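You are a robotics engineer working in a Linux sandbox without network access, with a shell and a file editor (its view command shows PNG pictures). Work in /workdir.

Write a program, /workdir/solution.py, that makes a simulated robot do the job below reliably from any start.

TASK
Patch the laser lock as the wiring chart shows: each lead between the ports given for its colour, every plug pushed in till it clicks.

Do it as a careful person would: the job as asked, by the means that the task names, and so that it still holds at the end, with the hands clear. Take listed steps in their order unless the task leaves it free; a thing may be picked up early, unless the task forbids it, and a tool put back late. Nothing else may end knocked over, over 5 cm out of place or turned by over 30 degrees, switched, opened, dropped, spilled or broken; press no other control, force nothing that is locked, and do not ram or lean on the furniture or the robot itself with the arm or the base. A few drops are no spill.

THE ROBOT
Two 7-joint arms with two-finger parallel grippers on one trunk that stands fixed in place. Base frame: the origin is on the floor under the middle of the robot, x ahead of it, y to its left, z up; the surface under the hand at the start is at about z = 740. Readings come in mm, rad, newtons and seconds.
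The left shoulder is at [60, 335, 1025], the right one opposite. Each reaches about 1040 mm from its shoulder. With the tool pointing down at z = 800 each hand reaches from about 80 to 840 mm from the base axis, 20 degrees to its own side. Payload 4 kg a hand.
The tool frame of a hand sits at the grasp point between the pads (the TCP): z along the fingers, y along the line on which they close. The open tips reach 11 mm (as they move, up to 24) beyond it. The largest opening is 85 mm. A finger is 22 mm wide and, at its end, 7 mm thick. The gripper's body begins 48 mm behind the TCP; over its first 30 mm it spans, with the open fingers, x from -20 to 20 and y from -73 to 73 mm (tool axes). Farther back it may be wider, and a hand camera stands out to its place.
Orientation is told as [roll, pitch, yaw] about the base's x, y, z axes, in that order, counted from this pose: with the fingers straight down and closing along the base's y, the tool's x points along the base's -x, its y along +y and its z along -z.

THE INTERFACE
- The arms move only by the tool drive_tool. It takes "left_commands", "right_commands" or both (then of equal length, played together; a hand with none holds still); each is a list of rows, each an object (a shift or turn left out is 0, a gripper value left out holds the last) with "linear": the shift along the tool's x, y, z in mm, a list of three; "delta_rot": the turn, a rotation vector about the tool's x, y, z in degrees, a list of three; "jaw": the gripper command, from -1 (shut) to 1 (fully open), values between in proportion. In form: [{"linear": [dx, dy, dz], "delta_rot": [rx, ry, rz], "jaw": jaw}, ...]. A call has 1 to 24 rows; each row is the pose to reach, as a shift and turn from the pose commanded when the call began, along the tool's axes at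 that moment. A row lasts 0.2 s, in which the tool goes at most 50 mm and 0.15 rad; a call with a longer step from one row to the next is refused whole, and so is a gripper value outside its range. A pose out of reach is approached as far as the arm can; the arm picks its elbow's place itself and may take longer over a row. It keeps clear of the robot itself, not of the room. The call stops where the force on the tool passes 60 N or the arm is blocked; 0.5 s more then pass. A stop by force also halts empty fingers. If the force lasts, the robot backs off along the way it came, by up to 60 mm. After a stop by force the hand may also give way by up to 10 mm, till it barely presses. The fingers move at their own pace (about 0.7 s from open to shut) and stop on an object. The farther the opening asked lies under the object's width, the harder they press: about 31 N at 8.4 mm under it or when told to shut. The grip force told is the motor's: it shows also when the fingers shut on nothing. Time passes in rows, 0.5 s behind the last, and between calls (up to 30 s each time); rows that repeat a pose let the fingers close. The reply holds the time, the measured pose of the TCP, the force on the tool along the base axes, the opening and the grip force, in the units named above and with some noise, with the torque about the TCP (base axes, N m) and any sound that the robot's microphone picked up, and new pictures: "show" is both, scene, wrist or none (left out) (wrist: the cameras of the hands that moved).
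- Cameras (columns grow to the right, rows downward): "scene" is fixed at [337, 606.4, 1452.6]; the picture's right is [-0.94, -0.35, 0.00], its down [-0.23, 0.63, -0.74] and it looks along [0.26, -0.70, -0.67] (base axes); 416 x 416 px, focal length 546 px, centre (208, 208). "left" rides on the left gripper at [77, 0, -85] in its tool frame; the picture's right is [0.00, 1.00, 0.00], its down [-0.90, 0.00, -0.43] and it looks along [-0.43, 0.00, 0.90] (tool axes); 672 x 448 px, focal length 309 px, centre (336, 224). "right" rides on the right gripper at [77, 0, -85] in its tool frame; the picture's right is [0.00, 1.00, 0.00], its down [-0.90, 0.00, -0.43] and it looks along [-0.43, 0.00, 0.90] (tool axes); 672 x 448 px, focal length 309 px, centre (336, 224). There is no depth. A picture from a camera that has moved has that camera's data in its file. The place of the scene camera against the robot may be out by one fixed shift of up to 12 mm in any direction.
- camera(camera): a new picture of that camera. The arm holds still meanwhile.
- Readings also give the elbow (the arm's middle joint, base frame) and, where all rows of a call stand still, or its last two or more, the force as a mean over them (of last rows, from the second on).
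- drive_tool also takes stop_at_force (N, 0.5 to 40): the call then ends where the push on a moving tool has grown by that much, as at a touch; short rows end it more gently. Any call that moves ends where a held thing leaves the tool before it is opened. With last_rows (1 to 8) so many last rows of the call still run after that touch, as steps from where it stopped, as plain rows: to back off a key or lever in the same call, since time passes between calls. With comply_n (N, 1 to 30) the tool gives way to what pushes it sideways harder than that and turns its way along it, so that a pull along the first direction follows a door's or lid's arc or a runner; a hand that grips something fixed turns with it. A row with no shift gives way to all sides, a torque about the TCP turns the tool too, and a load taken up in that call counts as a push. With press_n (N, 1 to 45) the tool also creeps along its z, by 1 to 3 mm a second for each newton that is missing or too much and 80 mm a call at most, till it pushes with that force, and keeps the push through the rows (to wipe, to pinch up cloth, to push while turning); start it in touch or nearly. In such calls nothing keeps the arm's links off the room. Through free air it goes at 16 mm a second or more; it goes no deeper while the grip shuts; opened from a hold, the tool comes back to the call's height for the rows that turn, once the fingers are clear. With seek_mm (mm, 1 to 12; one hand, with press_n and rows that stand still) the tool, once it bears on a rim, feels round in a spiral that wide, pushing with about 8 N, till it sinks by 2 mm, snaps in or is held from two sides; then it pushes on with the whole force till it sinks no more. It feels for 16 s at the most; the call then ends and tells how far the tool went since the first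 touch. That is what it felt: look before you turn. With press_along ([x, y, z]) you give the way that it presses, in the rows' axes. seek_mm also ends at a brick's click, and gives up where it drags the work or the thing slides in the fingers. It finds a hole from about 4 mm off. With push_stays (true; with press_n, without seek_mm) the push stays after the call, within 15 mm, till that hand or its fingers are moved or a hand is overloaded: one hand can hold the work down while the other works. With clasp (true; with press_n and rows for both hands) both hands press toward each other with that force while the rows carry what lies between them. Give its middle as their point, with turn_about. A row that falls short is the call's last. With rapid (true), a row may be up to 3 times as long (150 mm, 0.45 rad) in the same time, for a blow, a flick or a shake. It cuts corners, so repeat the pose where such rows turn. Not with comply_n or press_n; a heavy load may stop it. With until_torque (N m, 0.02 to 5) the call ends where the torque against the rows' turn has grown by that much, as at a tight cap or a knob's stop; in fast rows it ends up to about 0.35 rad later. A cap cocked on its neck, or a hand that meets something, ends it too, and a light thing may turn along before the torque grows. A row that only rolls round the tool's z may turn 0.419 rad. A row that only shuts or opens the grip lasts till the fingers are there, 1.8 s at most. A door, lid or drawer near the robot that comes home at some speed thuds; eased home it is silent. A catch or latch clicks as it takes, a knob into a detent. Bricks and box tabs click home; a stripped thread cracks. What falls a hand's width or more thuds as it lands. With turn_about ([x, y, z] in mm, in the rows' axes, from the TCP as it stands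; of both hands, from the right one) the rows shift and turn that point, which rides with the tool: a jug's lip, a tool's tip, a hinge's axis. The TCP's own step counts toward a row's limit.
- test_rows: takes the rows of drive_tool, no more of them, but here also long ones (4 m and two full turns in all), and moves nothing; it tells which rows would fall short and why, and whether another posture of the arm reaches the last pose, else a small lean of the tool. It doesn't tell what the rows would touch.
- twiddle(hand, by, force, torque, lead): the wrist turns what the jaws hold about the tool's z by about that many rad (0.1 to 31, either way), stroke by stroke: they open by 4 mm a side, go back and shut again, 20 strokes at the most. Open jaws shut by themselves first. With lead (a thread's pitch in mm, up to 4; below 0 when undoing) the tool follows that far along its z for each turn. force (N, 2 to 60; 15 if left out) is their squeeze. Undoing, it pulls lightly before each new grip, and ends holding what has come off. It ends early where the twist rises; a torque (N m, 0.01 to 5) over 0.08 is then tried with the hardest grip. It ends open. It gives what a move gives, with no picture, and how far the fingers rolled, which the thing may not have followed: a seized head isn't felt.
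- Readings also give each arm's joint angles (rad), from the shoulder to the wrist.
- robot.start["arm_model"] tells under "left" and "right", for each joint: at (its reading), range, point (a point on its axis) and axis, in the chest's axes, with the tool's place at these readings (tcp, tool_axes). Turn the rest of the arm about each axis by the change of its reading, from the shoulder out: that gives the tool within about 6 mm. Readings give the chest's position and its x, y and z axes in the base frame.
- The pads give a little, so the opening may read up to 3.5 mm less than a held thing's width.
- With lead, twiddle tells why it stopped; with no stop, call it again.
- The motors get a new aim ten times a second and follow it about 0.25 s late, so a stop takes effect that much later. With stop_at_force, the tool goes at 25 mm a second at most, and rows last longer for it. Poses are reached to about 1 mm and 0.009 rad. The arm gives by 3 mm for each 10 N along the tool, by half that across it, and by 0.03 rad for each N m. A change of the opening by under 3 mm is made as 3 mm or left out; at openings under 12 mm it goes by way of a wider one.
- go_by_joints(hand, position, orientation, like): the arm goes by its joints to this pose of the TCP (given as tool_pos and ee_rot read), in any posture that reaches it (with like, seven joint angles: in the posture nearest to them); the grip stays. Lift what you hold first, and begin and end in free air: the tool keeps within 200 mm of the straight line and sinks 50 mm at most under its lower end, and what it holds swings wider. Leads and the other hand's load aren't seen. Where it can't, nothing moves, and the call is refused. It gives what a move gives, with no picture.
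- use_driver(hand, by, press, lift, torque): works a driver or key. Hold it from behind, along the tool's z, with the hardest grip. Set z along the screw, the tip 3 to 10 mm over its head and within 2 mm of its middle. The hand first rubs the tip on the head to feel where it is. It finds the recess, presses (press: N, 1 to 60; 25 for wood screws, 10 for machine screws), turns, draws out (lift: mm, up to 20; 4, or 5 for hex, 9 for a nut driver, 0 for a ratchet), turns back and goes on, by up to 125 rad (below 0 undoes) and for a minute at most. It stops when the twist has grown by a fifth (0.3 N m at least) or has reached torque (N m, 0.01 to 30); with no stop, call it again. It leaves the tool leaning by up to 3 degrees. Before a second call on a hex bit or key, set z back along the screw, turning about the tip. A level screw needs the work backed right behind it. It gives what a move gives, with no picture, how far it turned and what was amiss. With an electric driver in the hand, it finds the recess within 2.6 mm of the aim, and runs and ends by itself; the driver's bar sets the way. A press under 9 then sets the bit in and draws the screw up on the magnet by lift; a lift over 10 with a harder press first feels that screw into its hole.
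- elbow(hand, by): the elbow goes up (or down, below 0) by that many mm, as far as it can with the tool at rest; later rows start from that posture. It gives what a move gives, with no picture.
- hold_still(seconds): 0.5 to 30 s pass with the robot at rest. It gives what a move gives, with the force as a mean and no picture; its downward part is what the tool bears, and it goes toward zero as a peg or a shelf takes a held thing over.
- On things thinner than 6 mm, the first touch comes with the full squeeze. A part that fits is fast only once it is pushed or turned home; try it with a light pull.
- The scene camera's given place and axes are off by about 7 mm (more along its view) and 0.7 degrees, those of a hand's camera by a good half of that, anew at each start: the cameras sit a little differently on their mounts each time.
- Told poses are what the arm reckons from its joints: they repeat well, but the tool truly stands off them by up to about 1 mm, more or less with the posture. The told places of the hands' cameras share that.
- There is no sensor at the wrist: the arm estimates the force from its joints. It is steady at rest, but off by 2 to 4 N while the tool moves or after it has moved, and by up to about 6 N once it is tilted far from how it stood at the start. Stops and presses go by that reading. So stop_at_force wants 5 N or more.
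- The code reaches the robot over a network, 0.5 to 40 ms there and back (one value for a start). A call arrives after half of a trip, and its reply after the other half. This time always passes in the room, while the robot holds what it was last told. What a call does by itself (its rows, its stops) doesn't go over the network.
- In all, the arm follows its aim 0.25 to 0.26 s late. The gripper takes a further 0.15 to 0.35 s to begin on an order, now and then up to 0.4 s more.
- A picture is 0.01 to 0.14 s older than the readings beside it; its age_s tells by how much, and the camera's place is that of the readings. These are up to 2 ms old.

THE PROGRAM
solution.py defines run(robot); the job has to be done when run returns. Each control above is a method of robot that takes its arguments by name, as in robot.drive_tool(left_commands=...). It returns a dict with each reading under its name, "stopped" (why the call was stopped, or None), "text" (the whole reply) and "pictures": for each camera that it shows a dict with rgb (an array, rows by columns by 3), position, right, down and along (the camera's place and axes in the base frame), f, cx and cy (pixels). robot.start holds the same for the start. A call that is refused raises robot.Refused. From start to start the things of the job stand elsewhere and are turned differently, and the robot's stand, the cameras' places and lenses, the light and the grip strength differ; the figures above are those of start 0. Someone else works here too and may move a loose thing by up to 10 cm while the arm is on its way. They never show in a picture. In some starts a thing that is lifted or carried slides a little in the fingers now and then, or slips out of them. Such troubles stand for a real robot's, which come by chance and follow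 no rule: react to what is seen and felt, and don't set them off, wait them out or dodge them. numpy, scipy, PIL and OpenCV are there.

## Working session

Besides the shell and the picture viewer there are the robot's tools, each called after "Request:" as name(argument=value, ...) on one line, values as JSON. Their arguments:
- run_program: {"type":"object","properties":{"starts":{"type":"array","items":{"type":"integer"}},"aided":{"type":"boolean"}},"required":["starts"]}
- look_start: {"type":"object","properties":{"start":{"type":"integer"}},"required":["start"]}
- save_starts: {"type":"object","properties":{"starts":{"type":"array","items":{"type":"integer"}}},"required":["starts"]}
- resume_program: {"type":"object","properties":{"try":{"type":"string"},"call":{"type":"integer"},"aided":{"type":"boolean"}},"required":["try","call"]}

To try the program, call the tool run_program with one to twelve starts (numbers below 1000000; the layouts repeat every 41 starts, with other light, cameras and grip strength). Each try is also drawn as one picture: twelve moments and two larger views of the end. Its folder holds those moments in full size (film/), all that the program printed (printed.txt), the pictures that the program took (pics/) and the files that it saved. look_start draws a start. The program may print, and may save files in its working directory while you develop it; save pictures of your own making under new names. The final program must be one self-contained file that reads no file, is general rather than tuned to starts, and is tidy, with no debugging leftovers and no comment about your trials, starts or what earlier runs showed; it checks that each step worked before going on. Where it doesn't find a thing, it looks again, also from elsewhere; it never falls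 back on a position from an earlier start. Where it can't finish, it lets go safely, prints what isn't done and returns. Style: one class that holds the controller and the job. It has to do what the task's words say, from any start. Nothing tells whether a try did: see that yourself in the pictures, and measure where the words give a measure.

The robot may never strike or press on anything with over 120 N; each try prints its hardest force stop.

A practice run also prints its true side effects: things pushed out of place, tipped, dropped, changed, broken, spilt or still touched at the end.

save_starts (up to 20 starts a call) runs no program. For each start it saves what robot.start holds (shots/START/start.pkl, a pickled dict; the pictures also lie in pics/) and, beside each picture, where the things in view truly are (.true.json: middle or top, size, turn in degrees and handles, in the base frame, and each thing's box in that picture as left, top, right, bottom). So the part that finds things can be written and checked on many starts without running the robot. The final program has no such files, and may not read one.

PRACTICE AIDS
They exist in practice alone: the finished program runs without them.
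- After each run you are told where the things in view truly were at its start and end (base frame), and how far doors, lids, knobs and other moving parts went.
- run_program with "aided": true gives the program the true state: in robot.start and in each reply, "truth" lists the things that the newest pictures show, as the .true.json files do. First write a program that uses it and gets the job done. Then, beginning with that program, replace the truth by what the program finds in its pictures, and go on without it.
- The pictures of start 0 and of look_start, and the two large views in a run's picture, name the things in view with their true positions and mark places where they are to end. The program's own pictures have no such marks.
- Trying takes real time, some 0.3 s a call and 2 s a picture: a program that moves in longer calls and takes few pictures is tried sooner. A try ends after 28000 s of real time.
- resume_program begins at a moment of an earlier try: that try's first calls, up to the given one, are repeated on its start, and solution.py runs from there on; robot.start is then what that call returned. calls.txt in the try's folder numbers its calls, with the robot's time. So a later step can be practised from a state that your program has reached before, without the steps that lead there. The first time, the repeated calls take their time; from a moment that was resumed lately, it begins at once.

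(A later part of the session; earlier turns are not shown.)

View /tmp/s91.png

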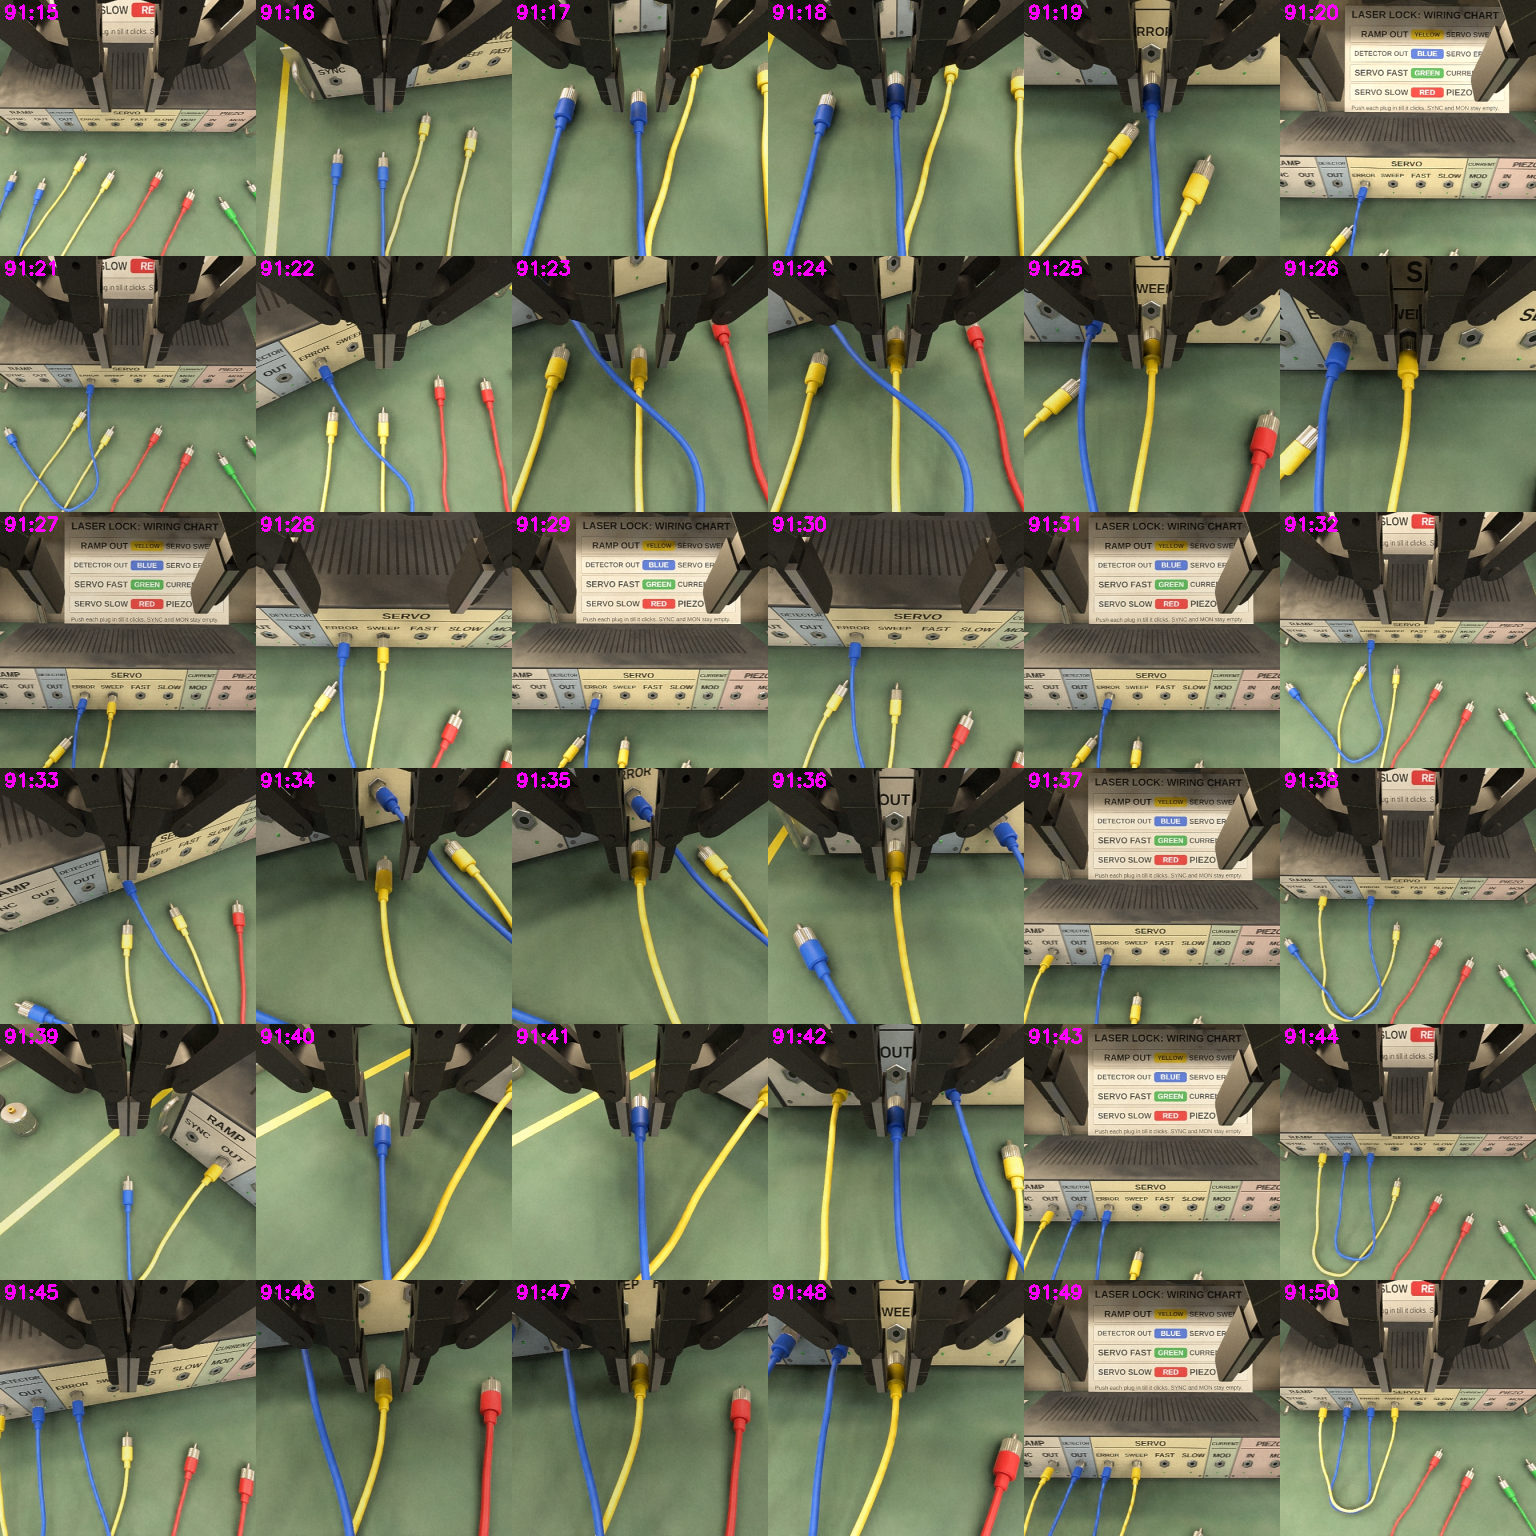

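View /tmp/s86.png

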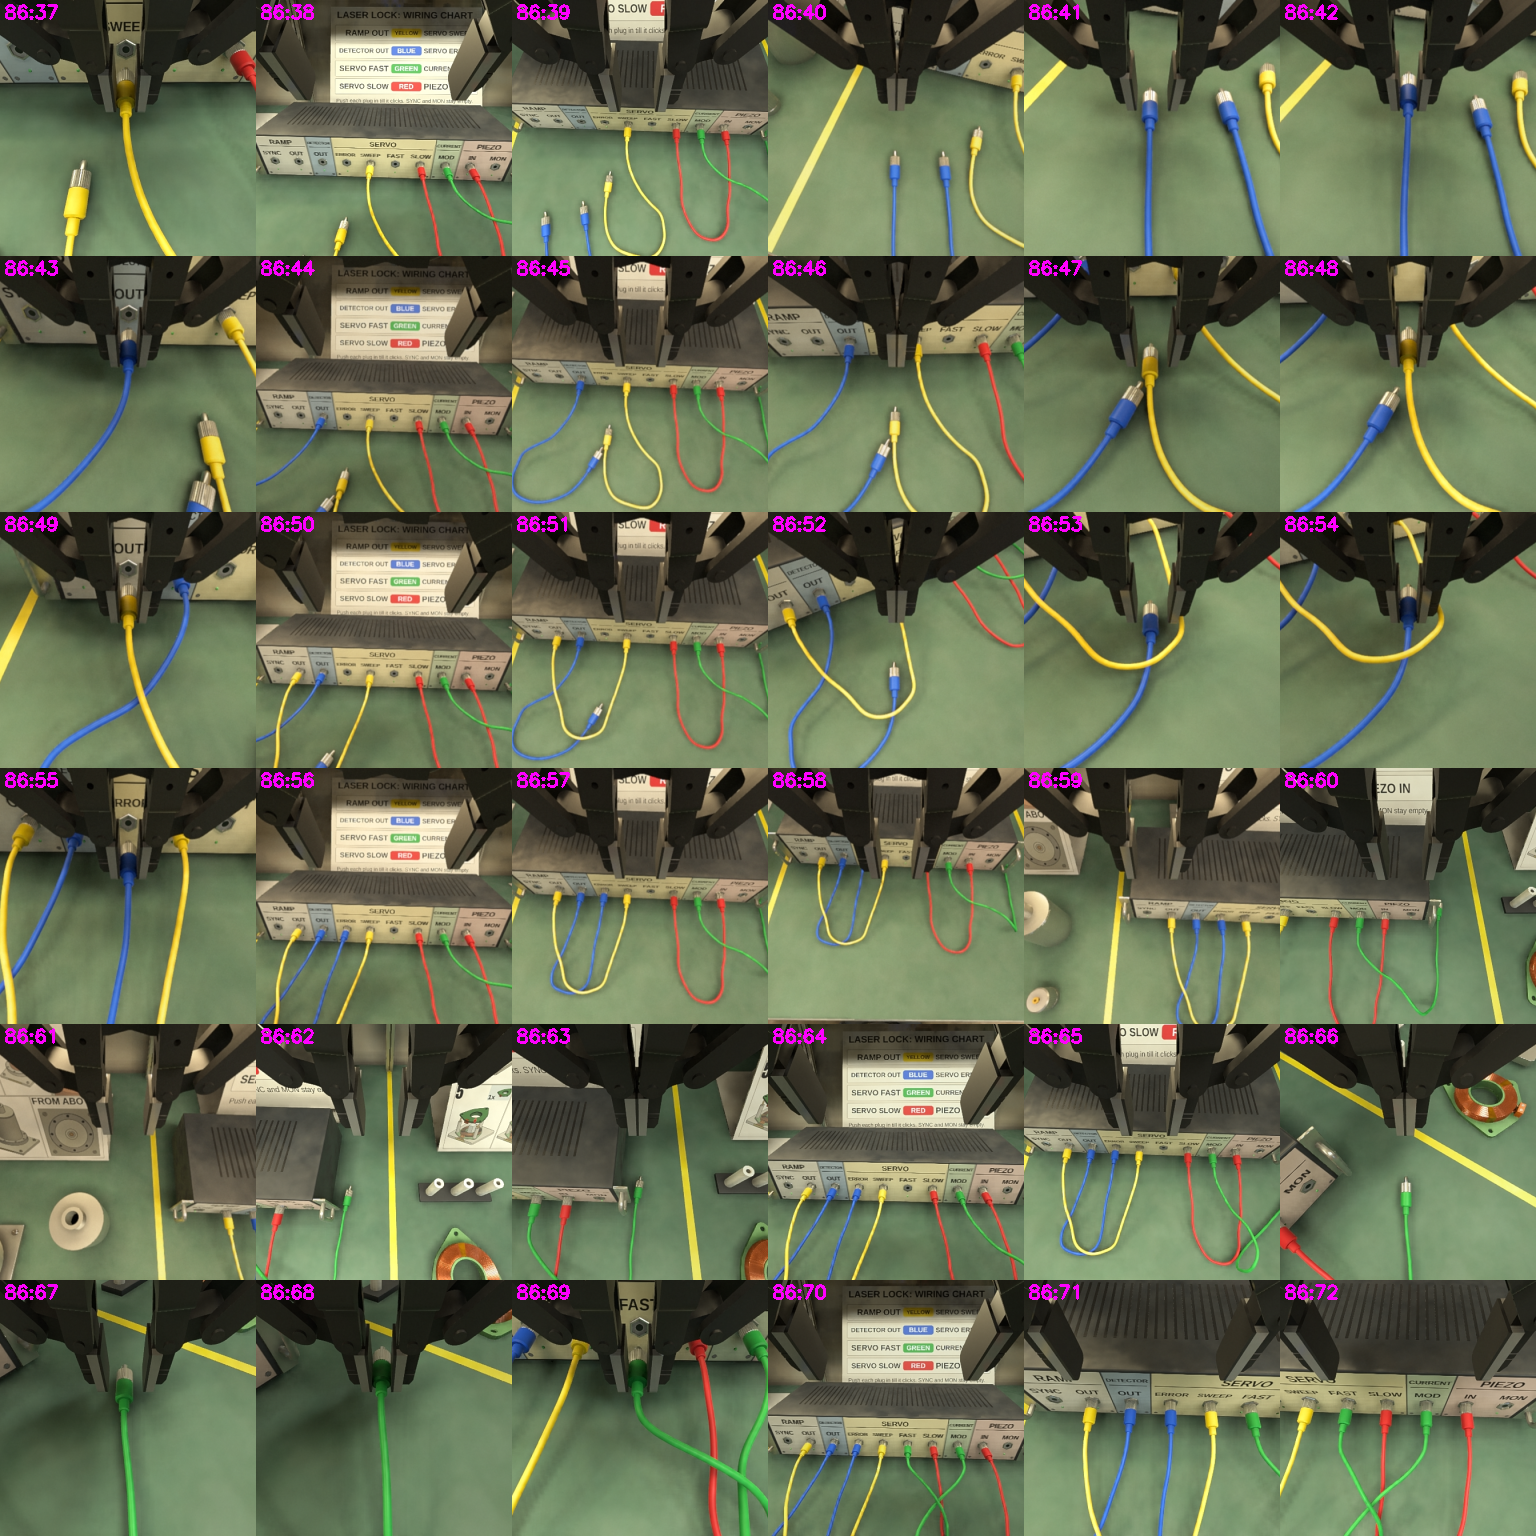

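View /tmp/s88.png

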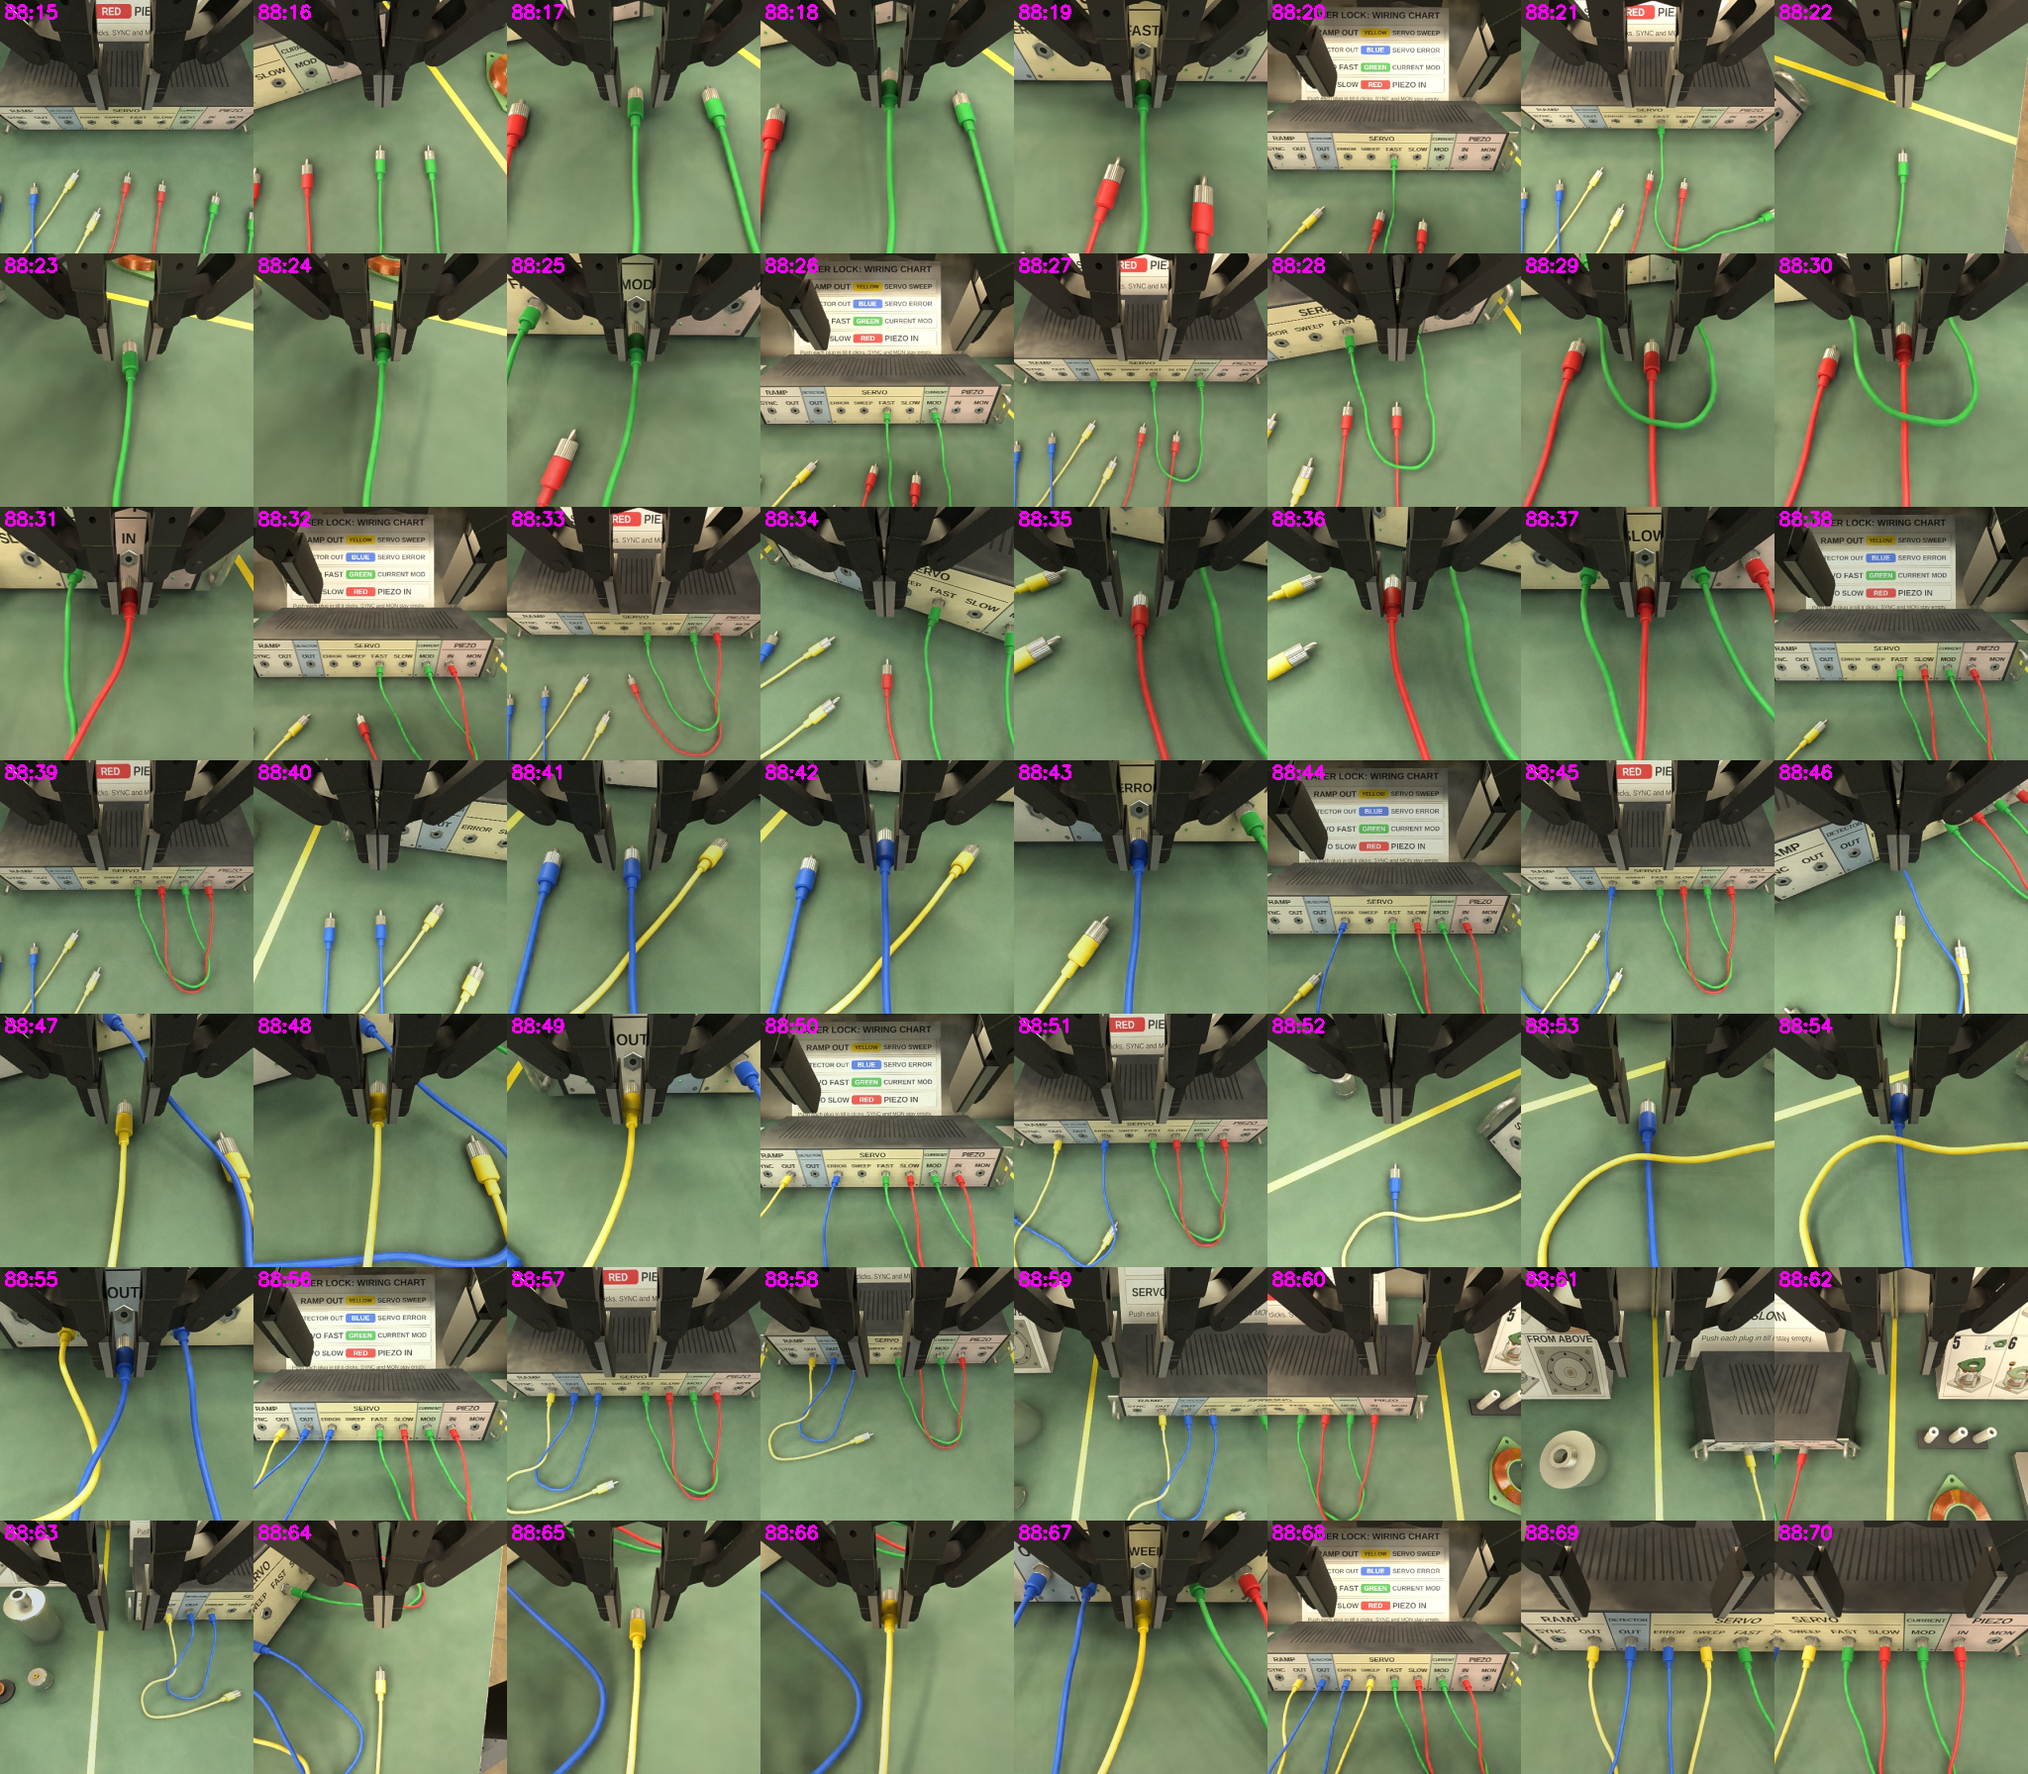

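View /tmp/s89.png

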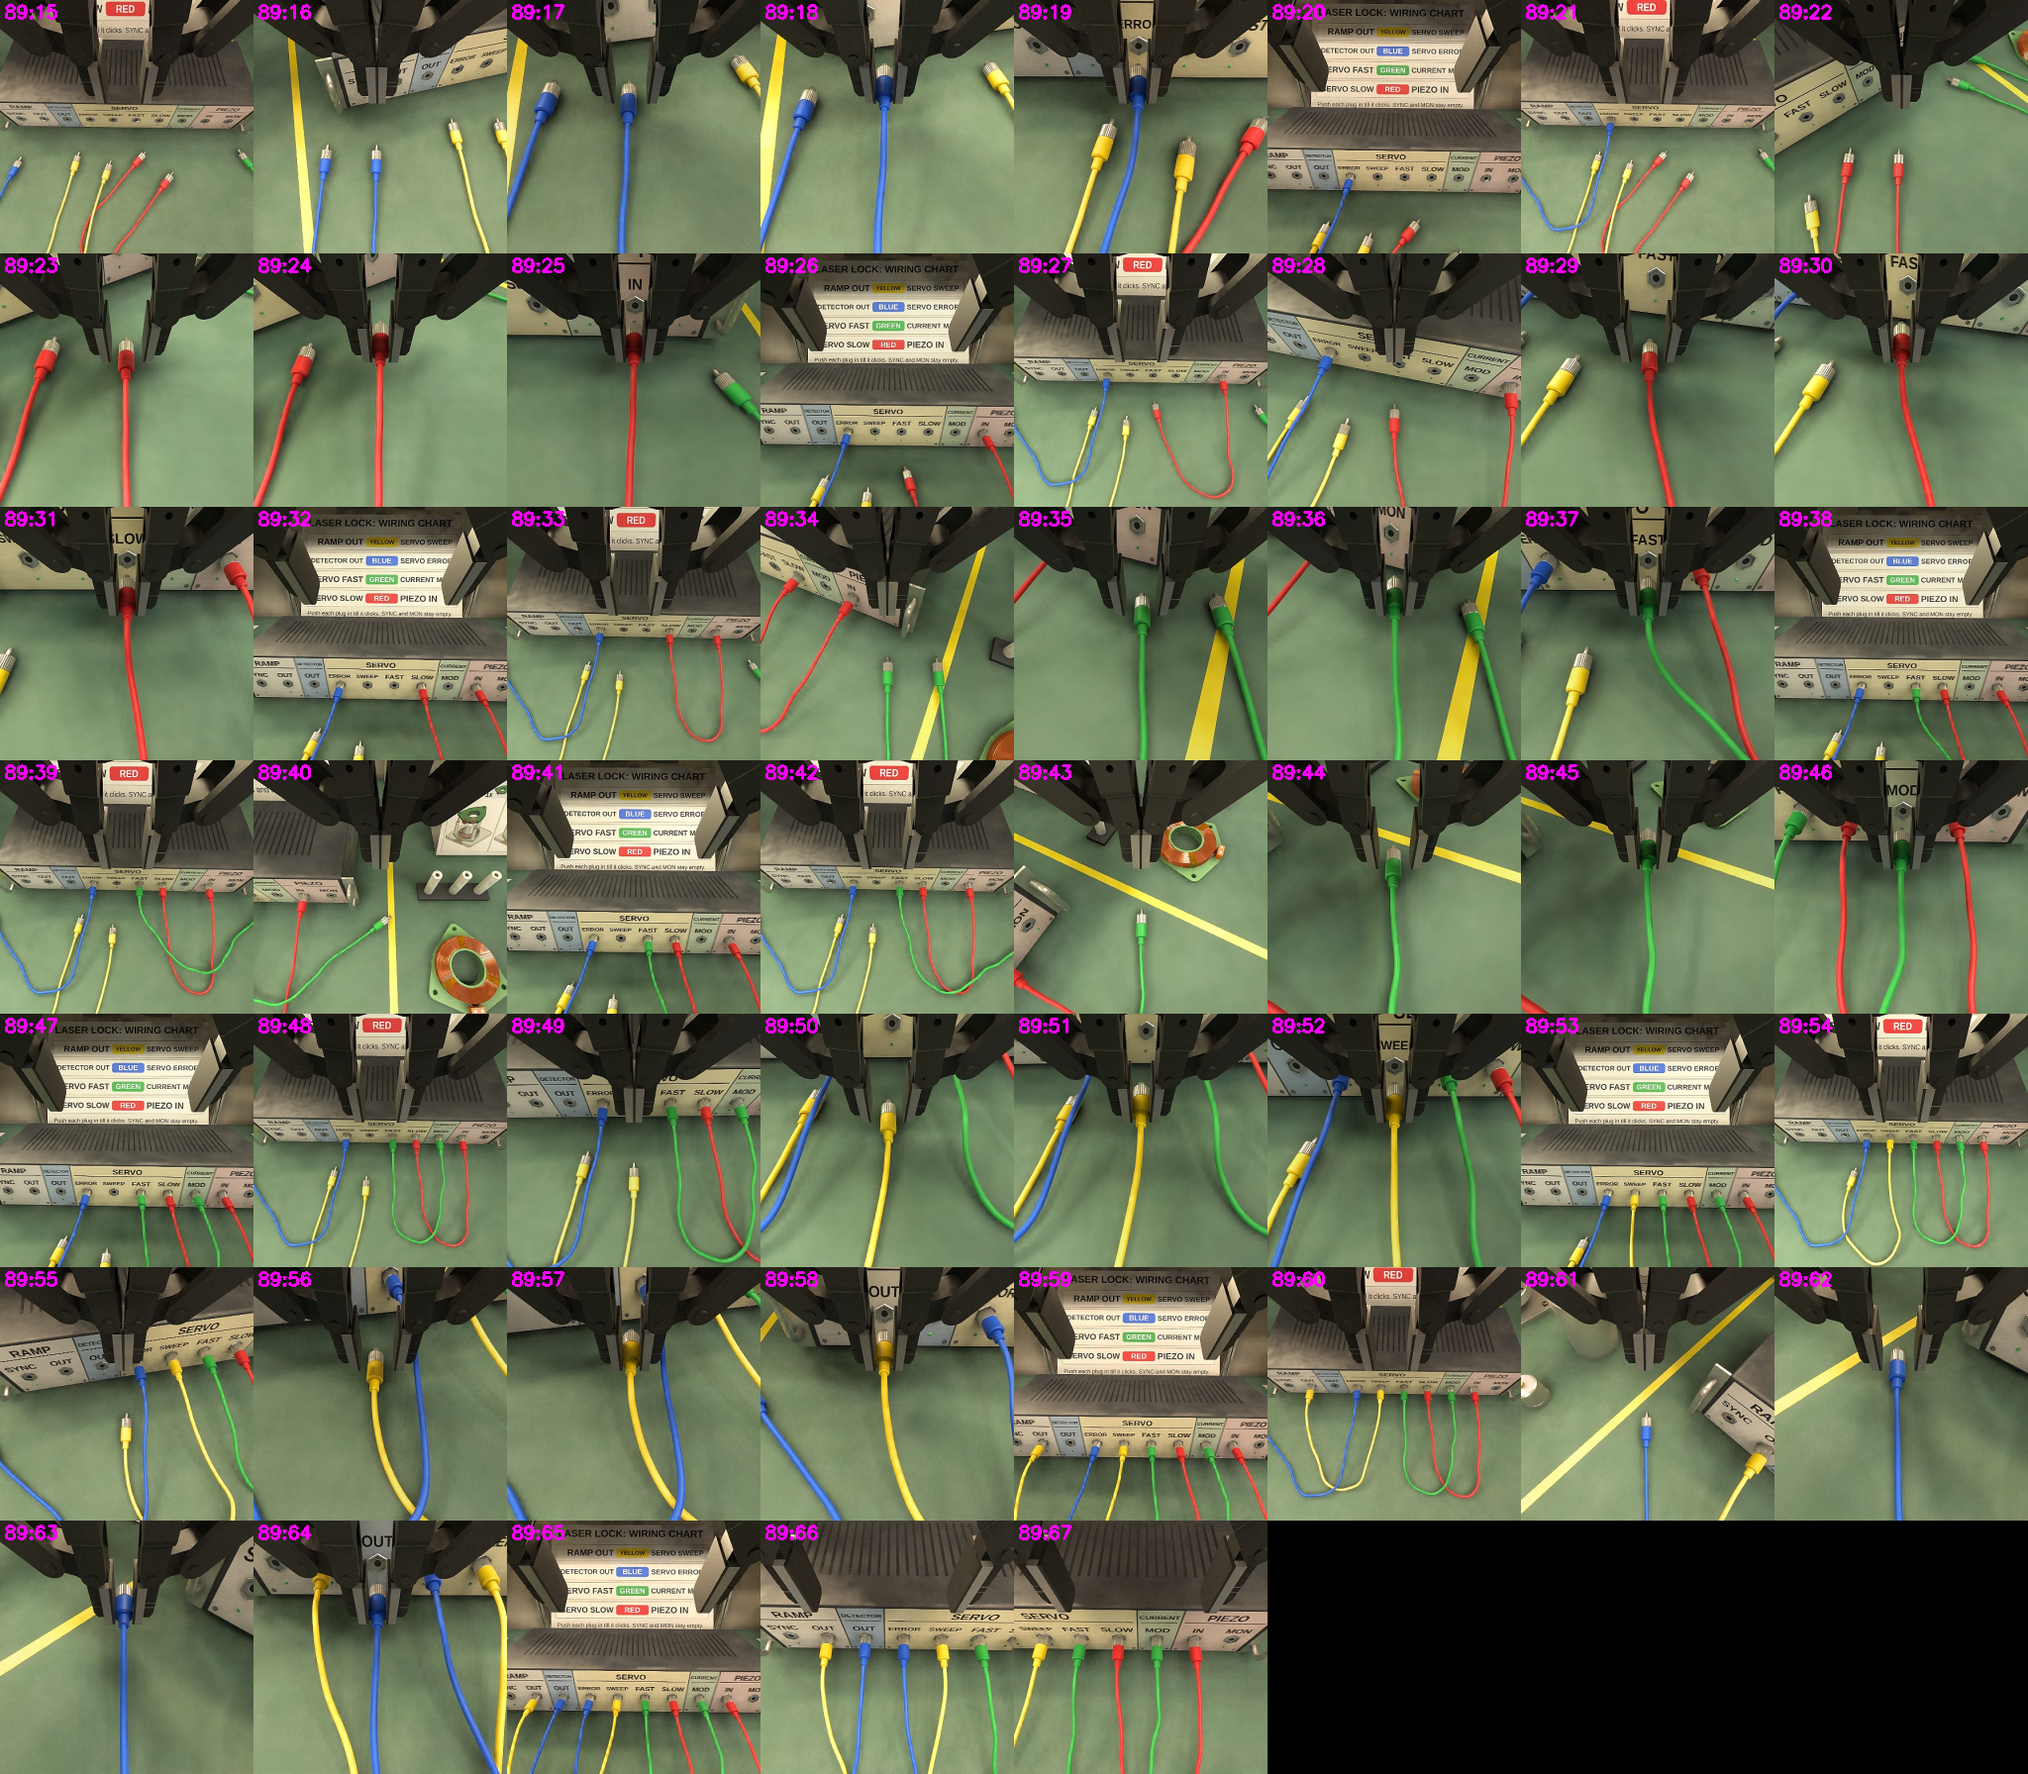

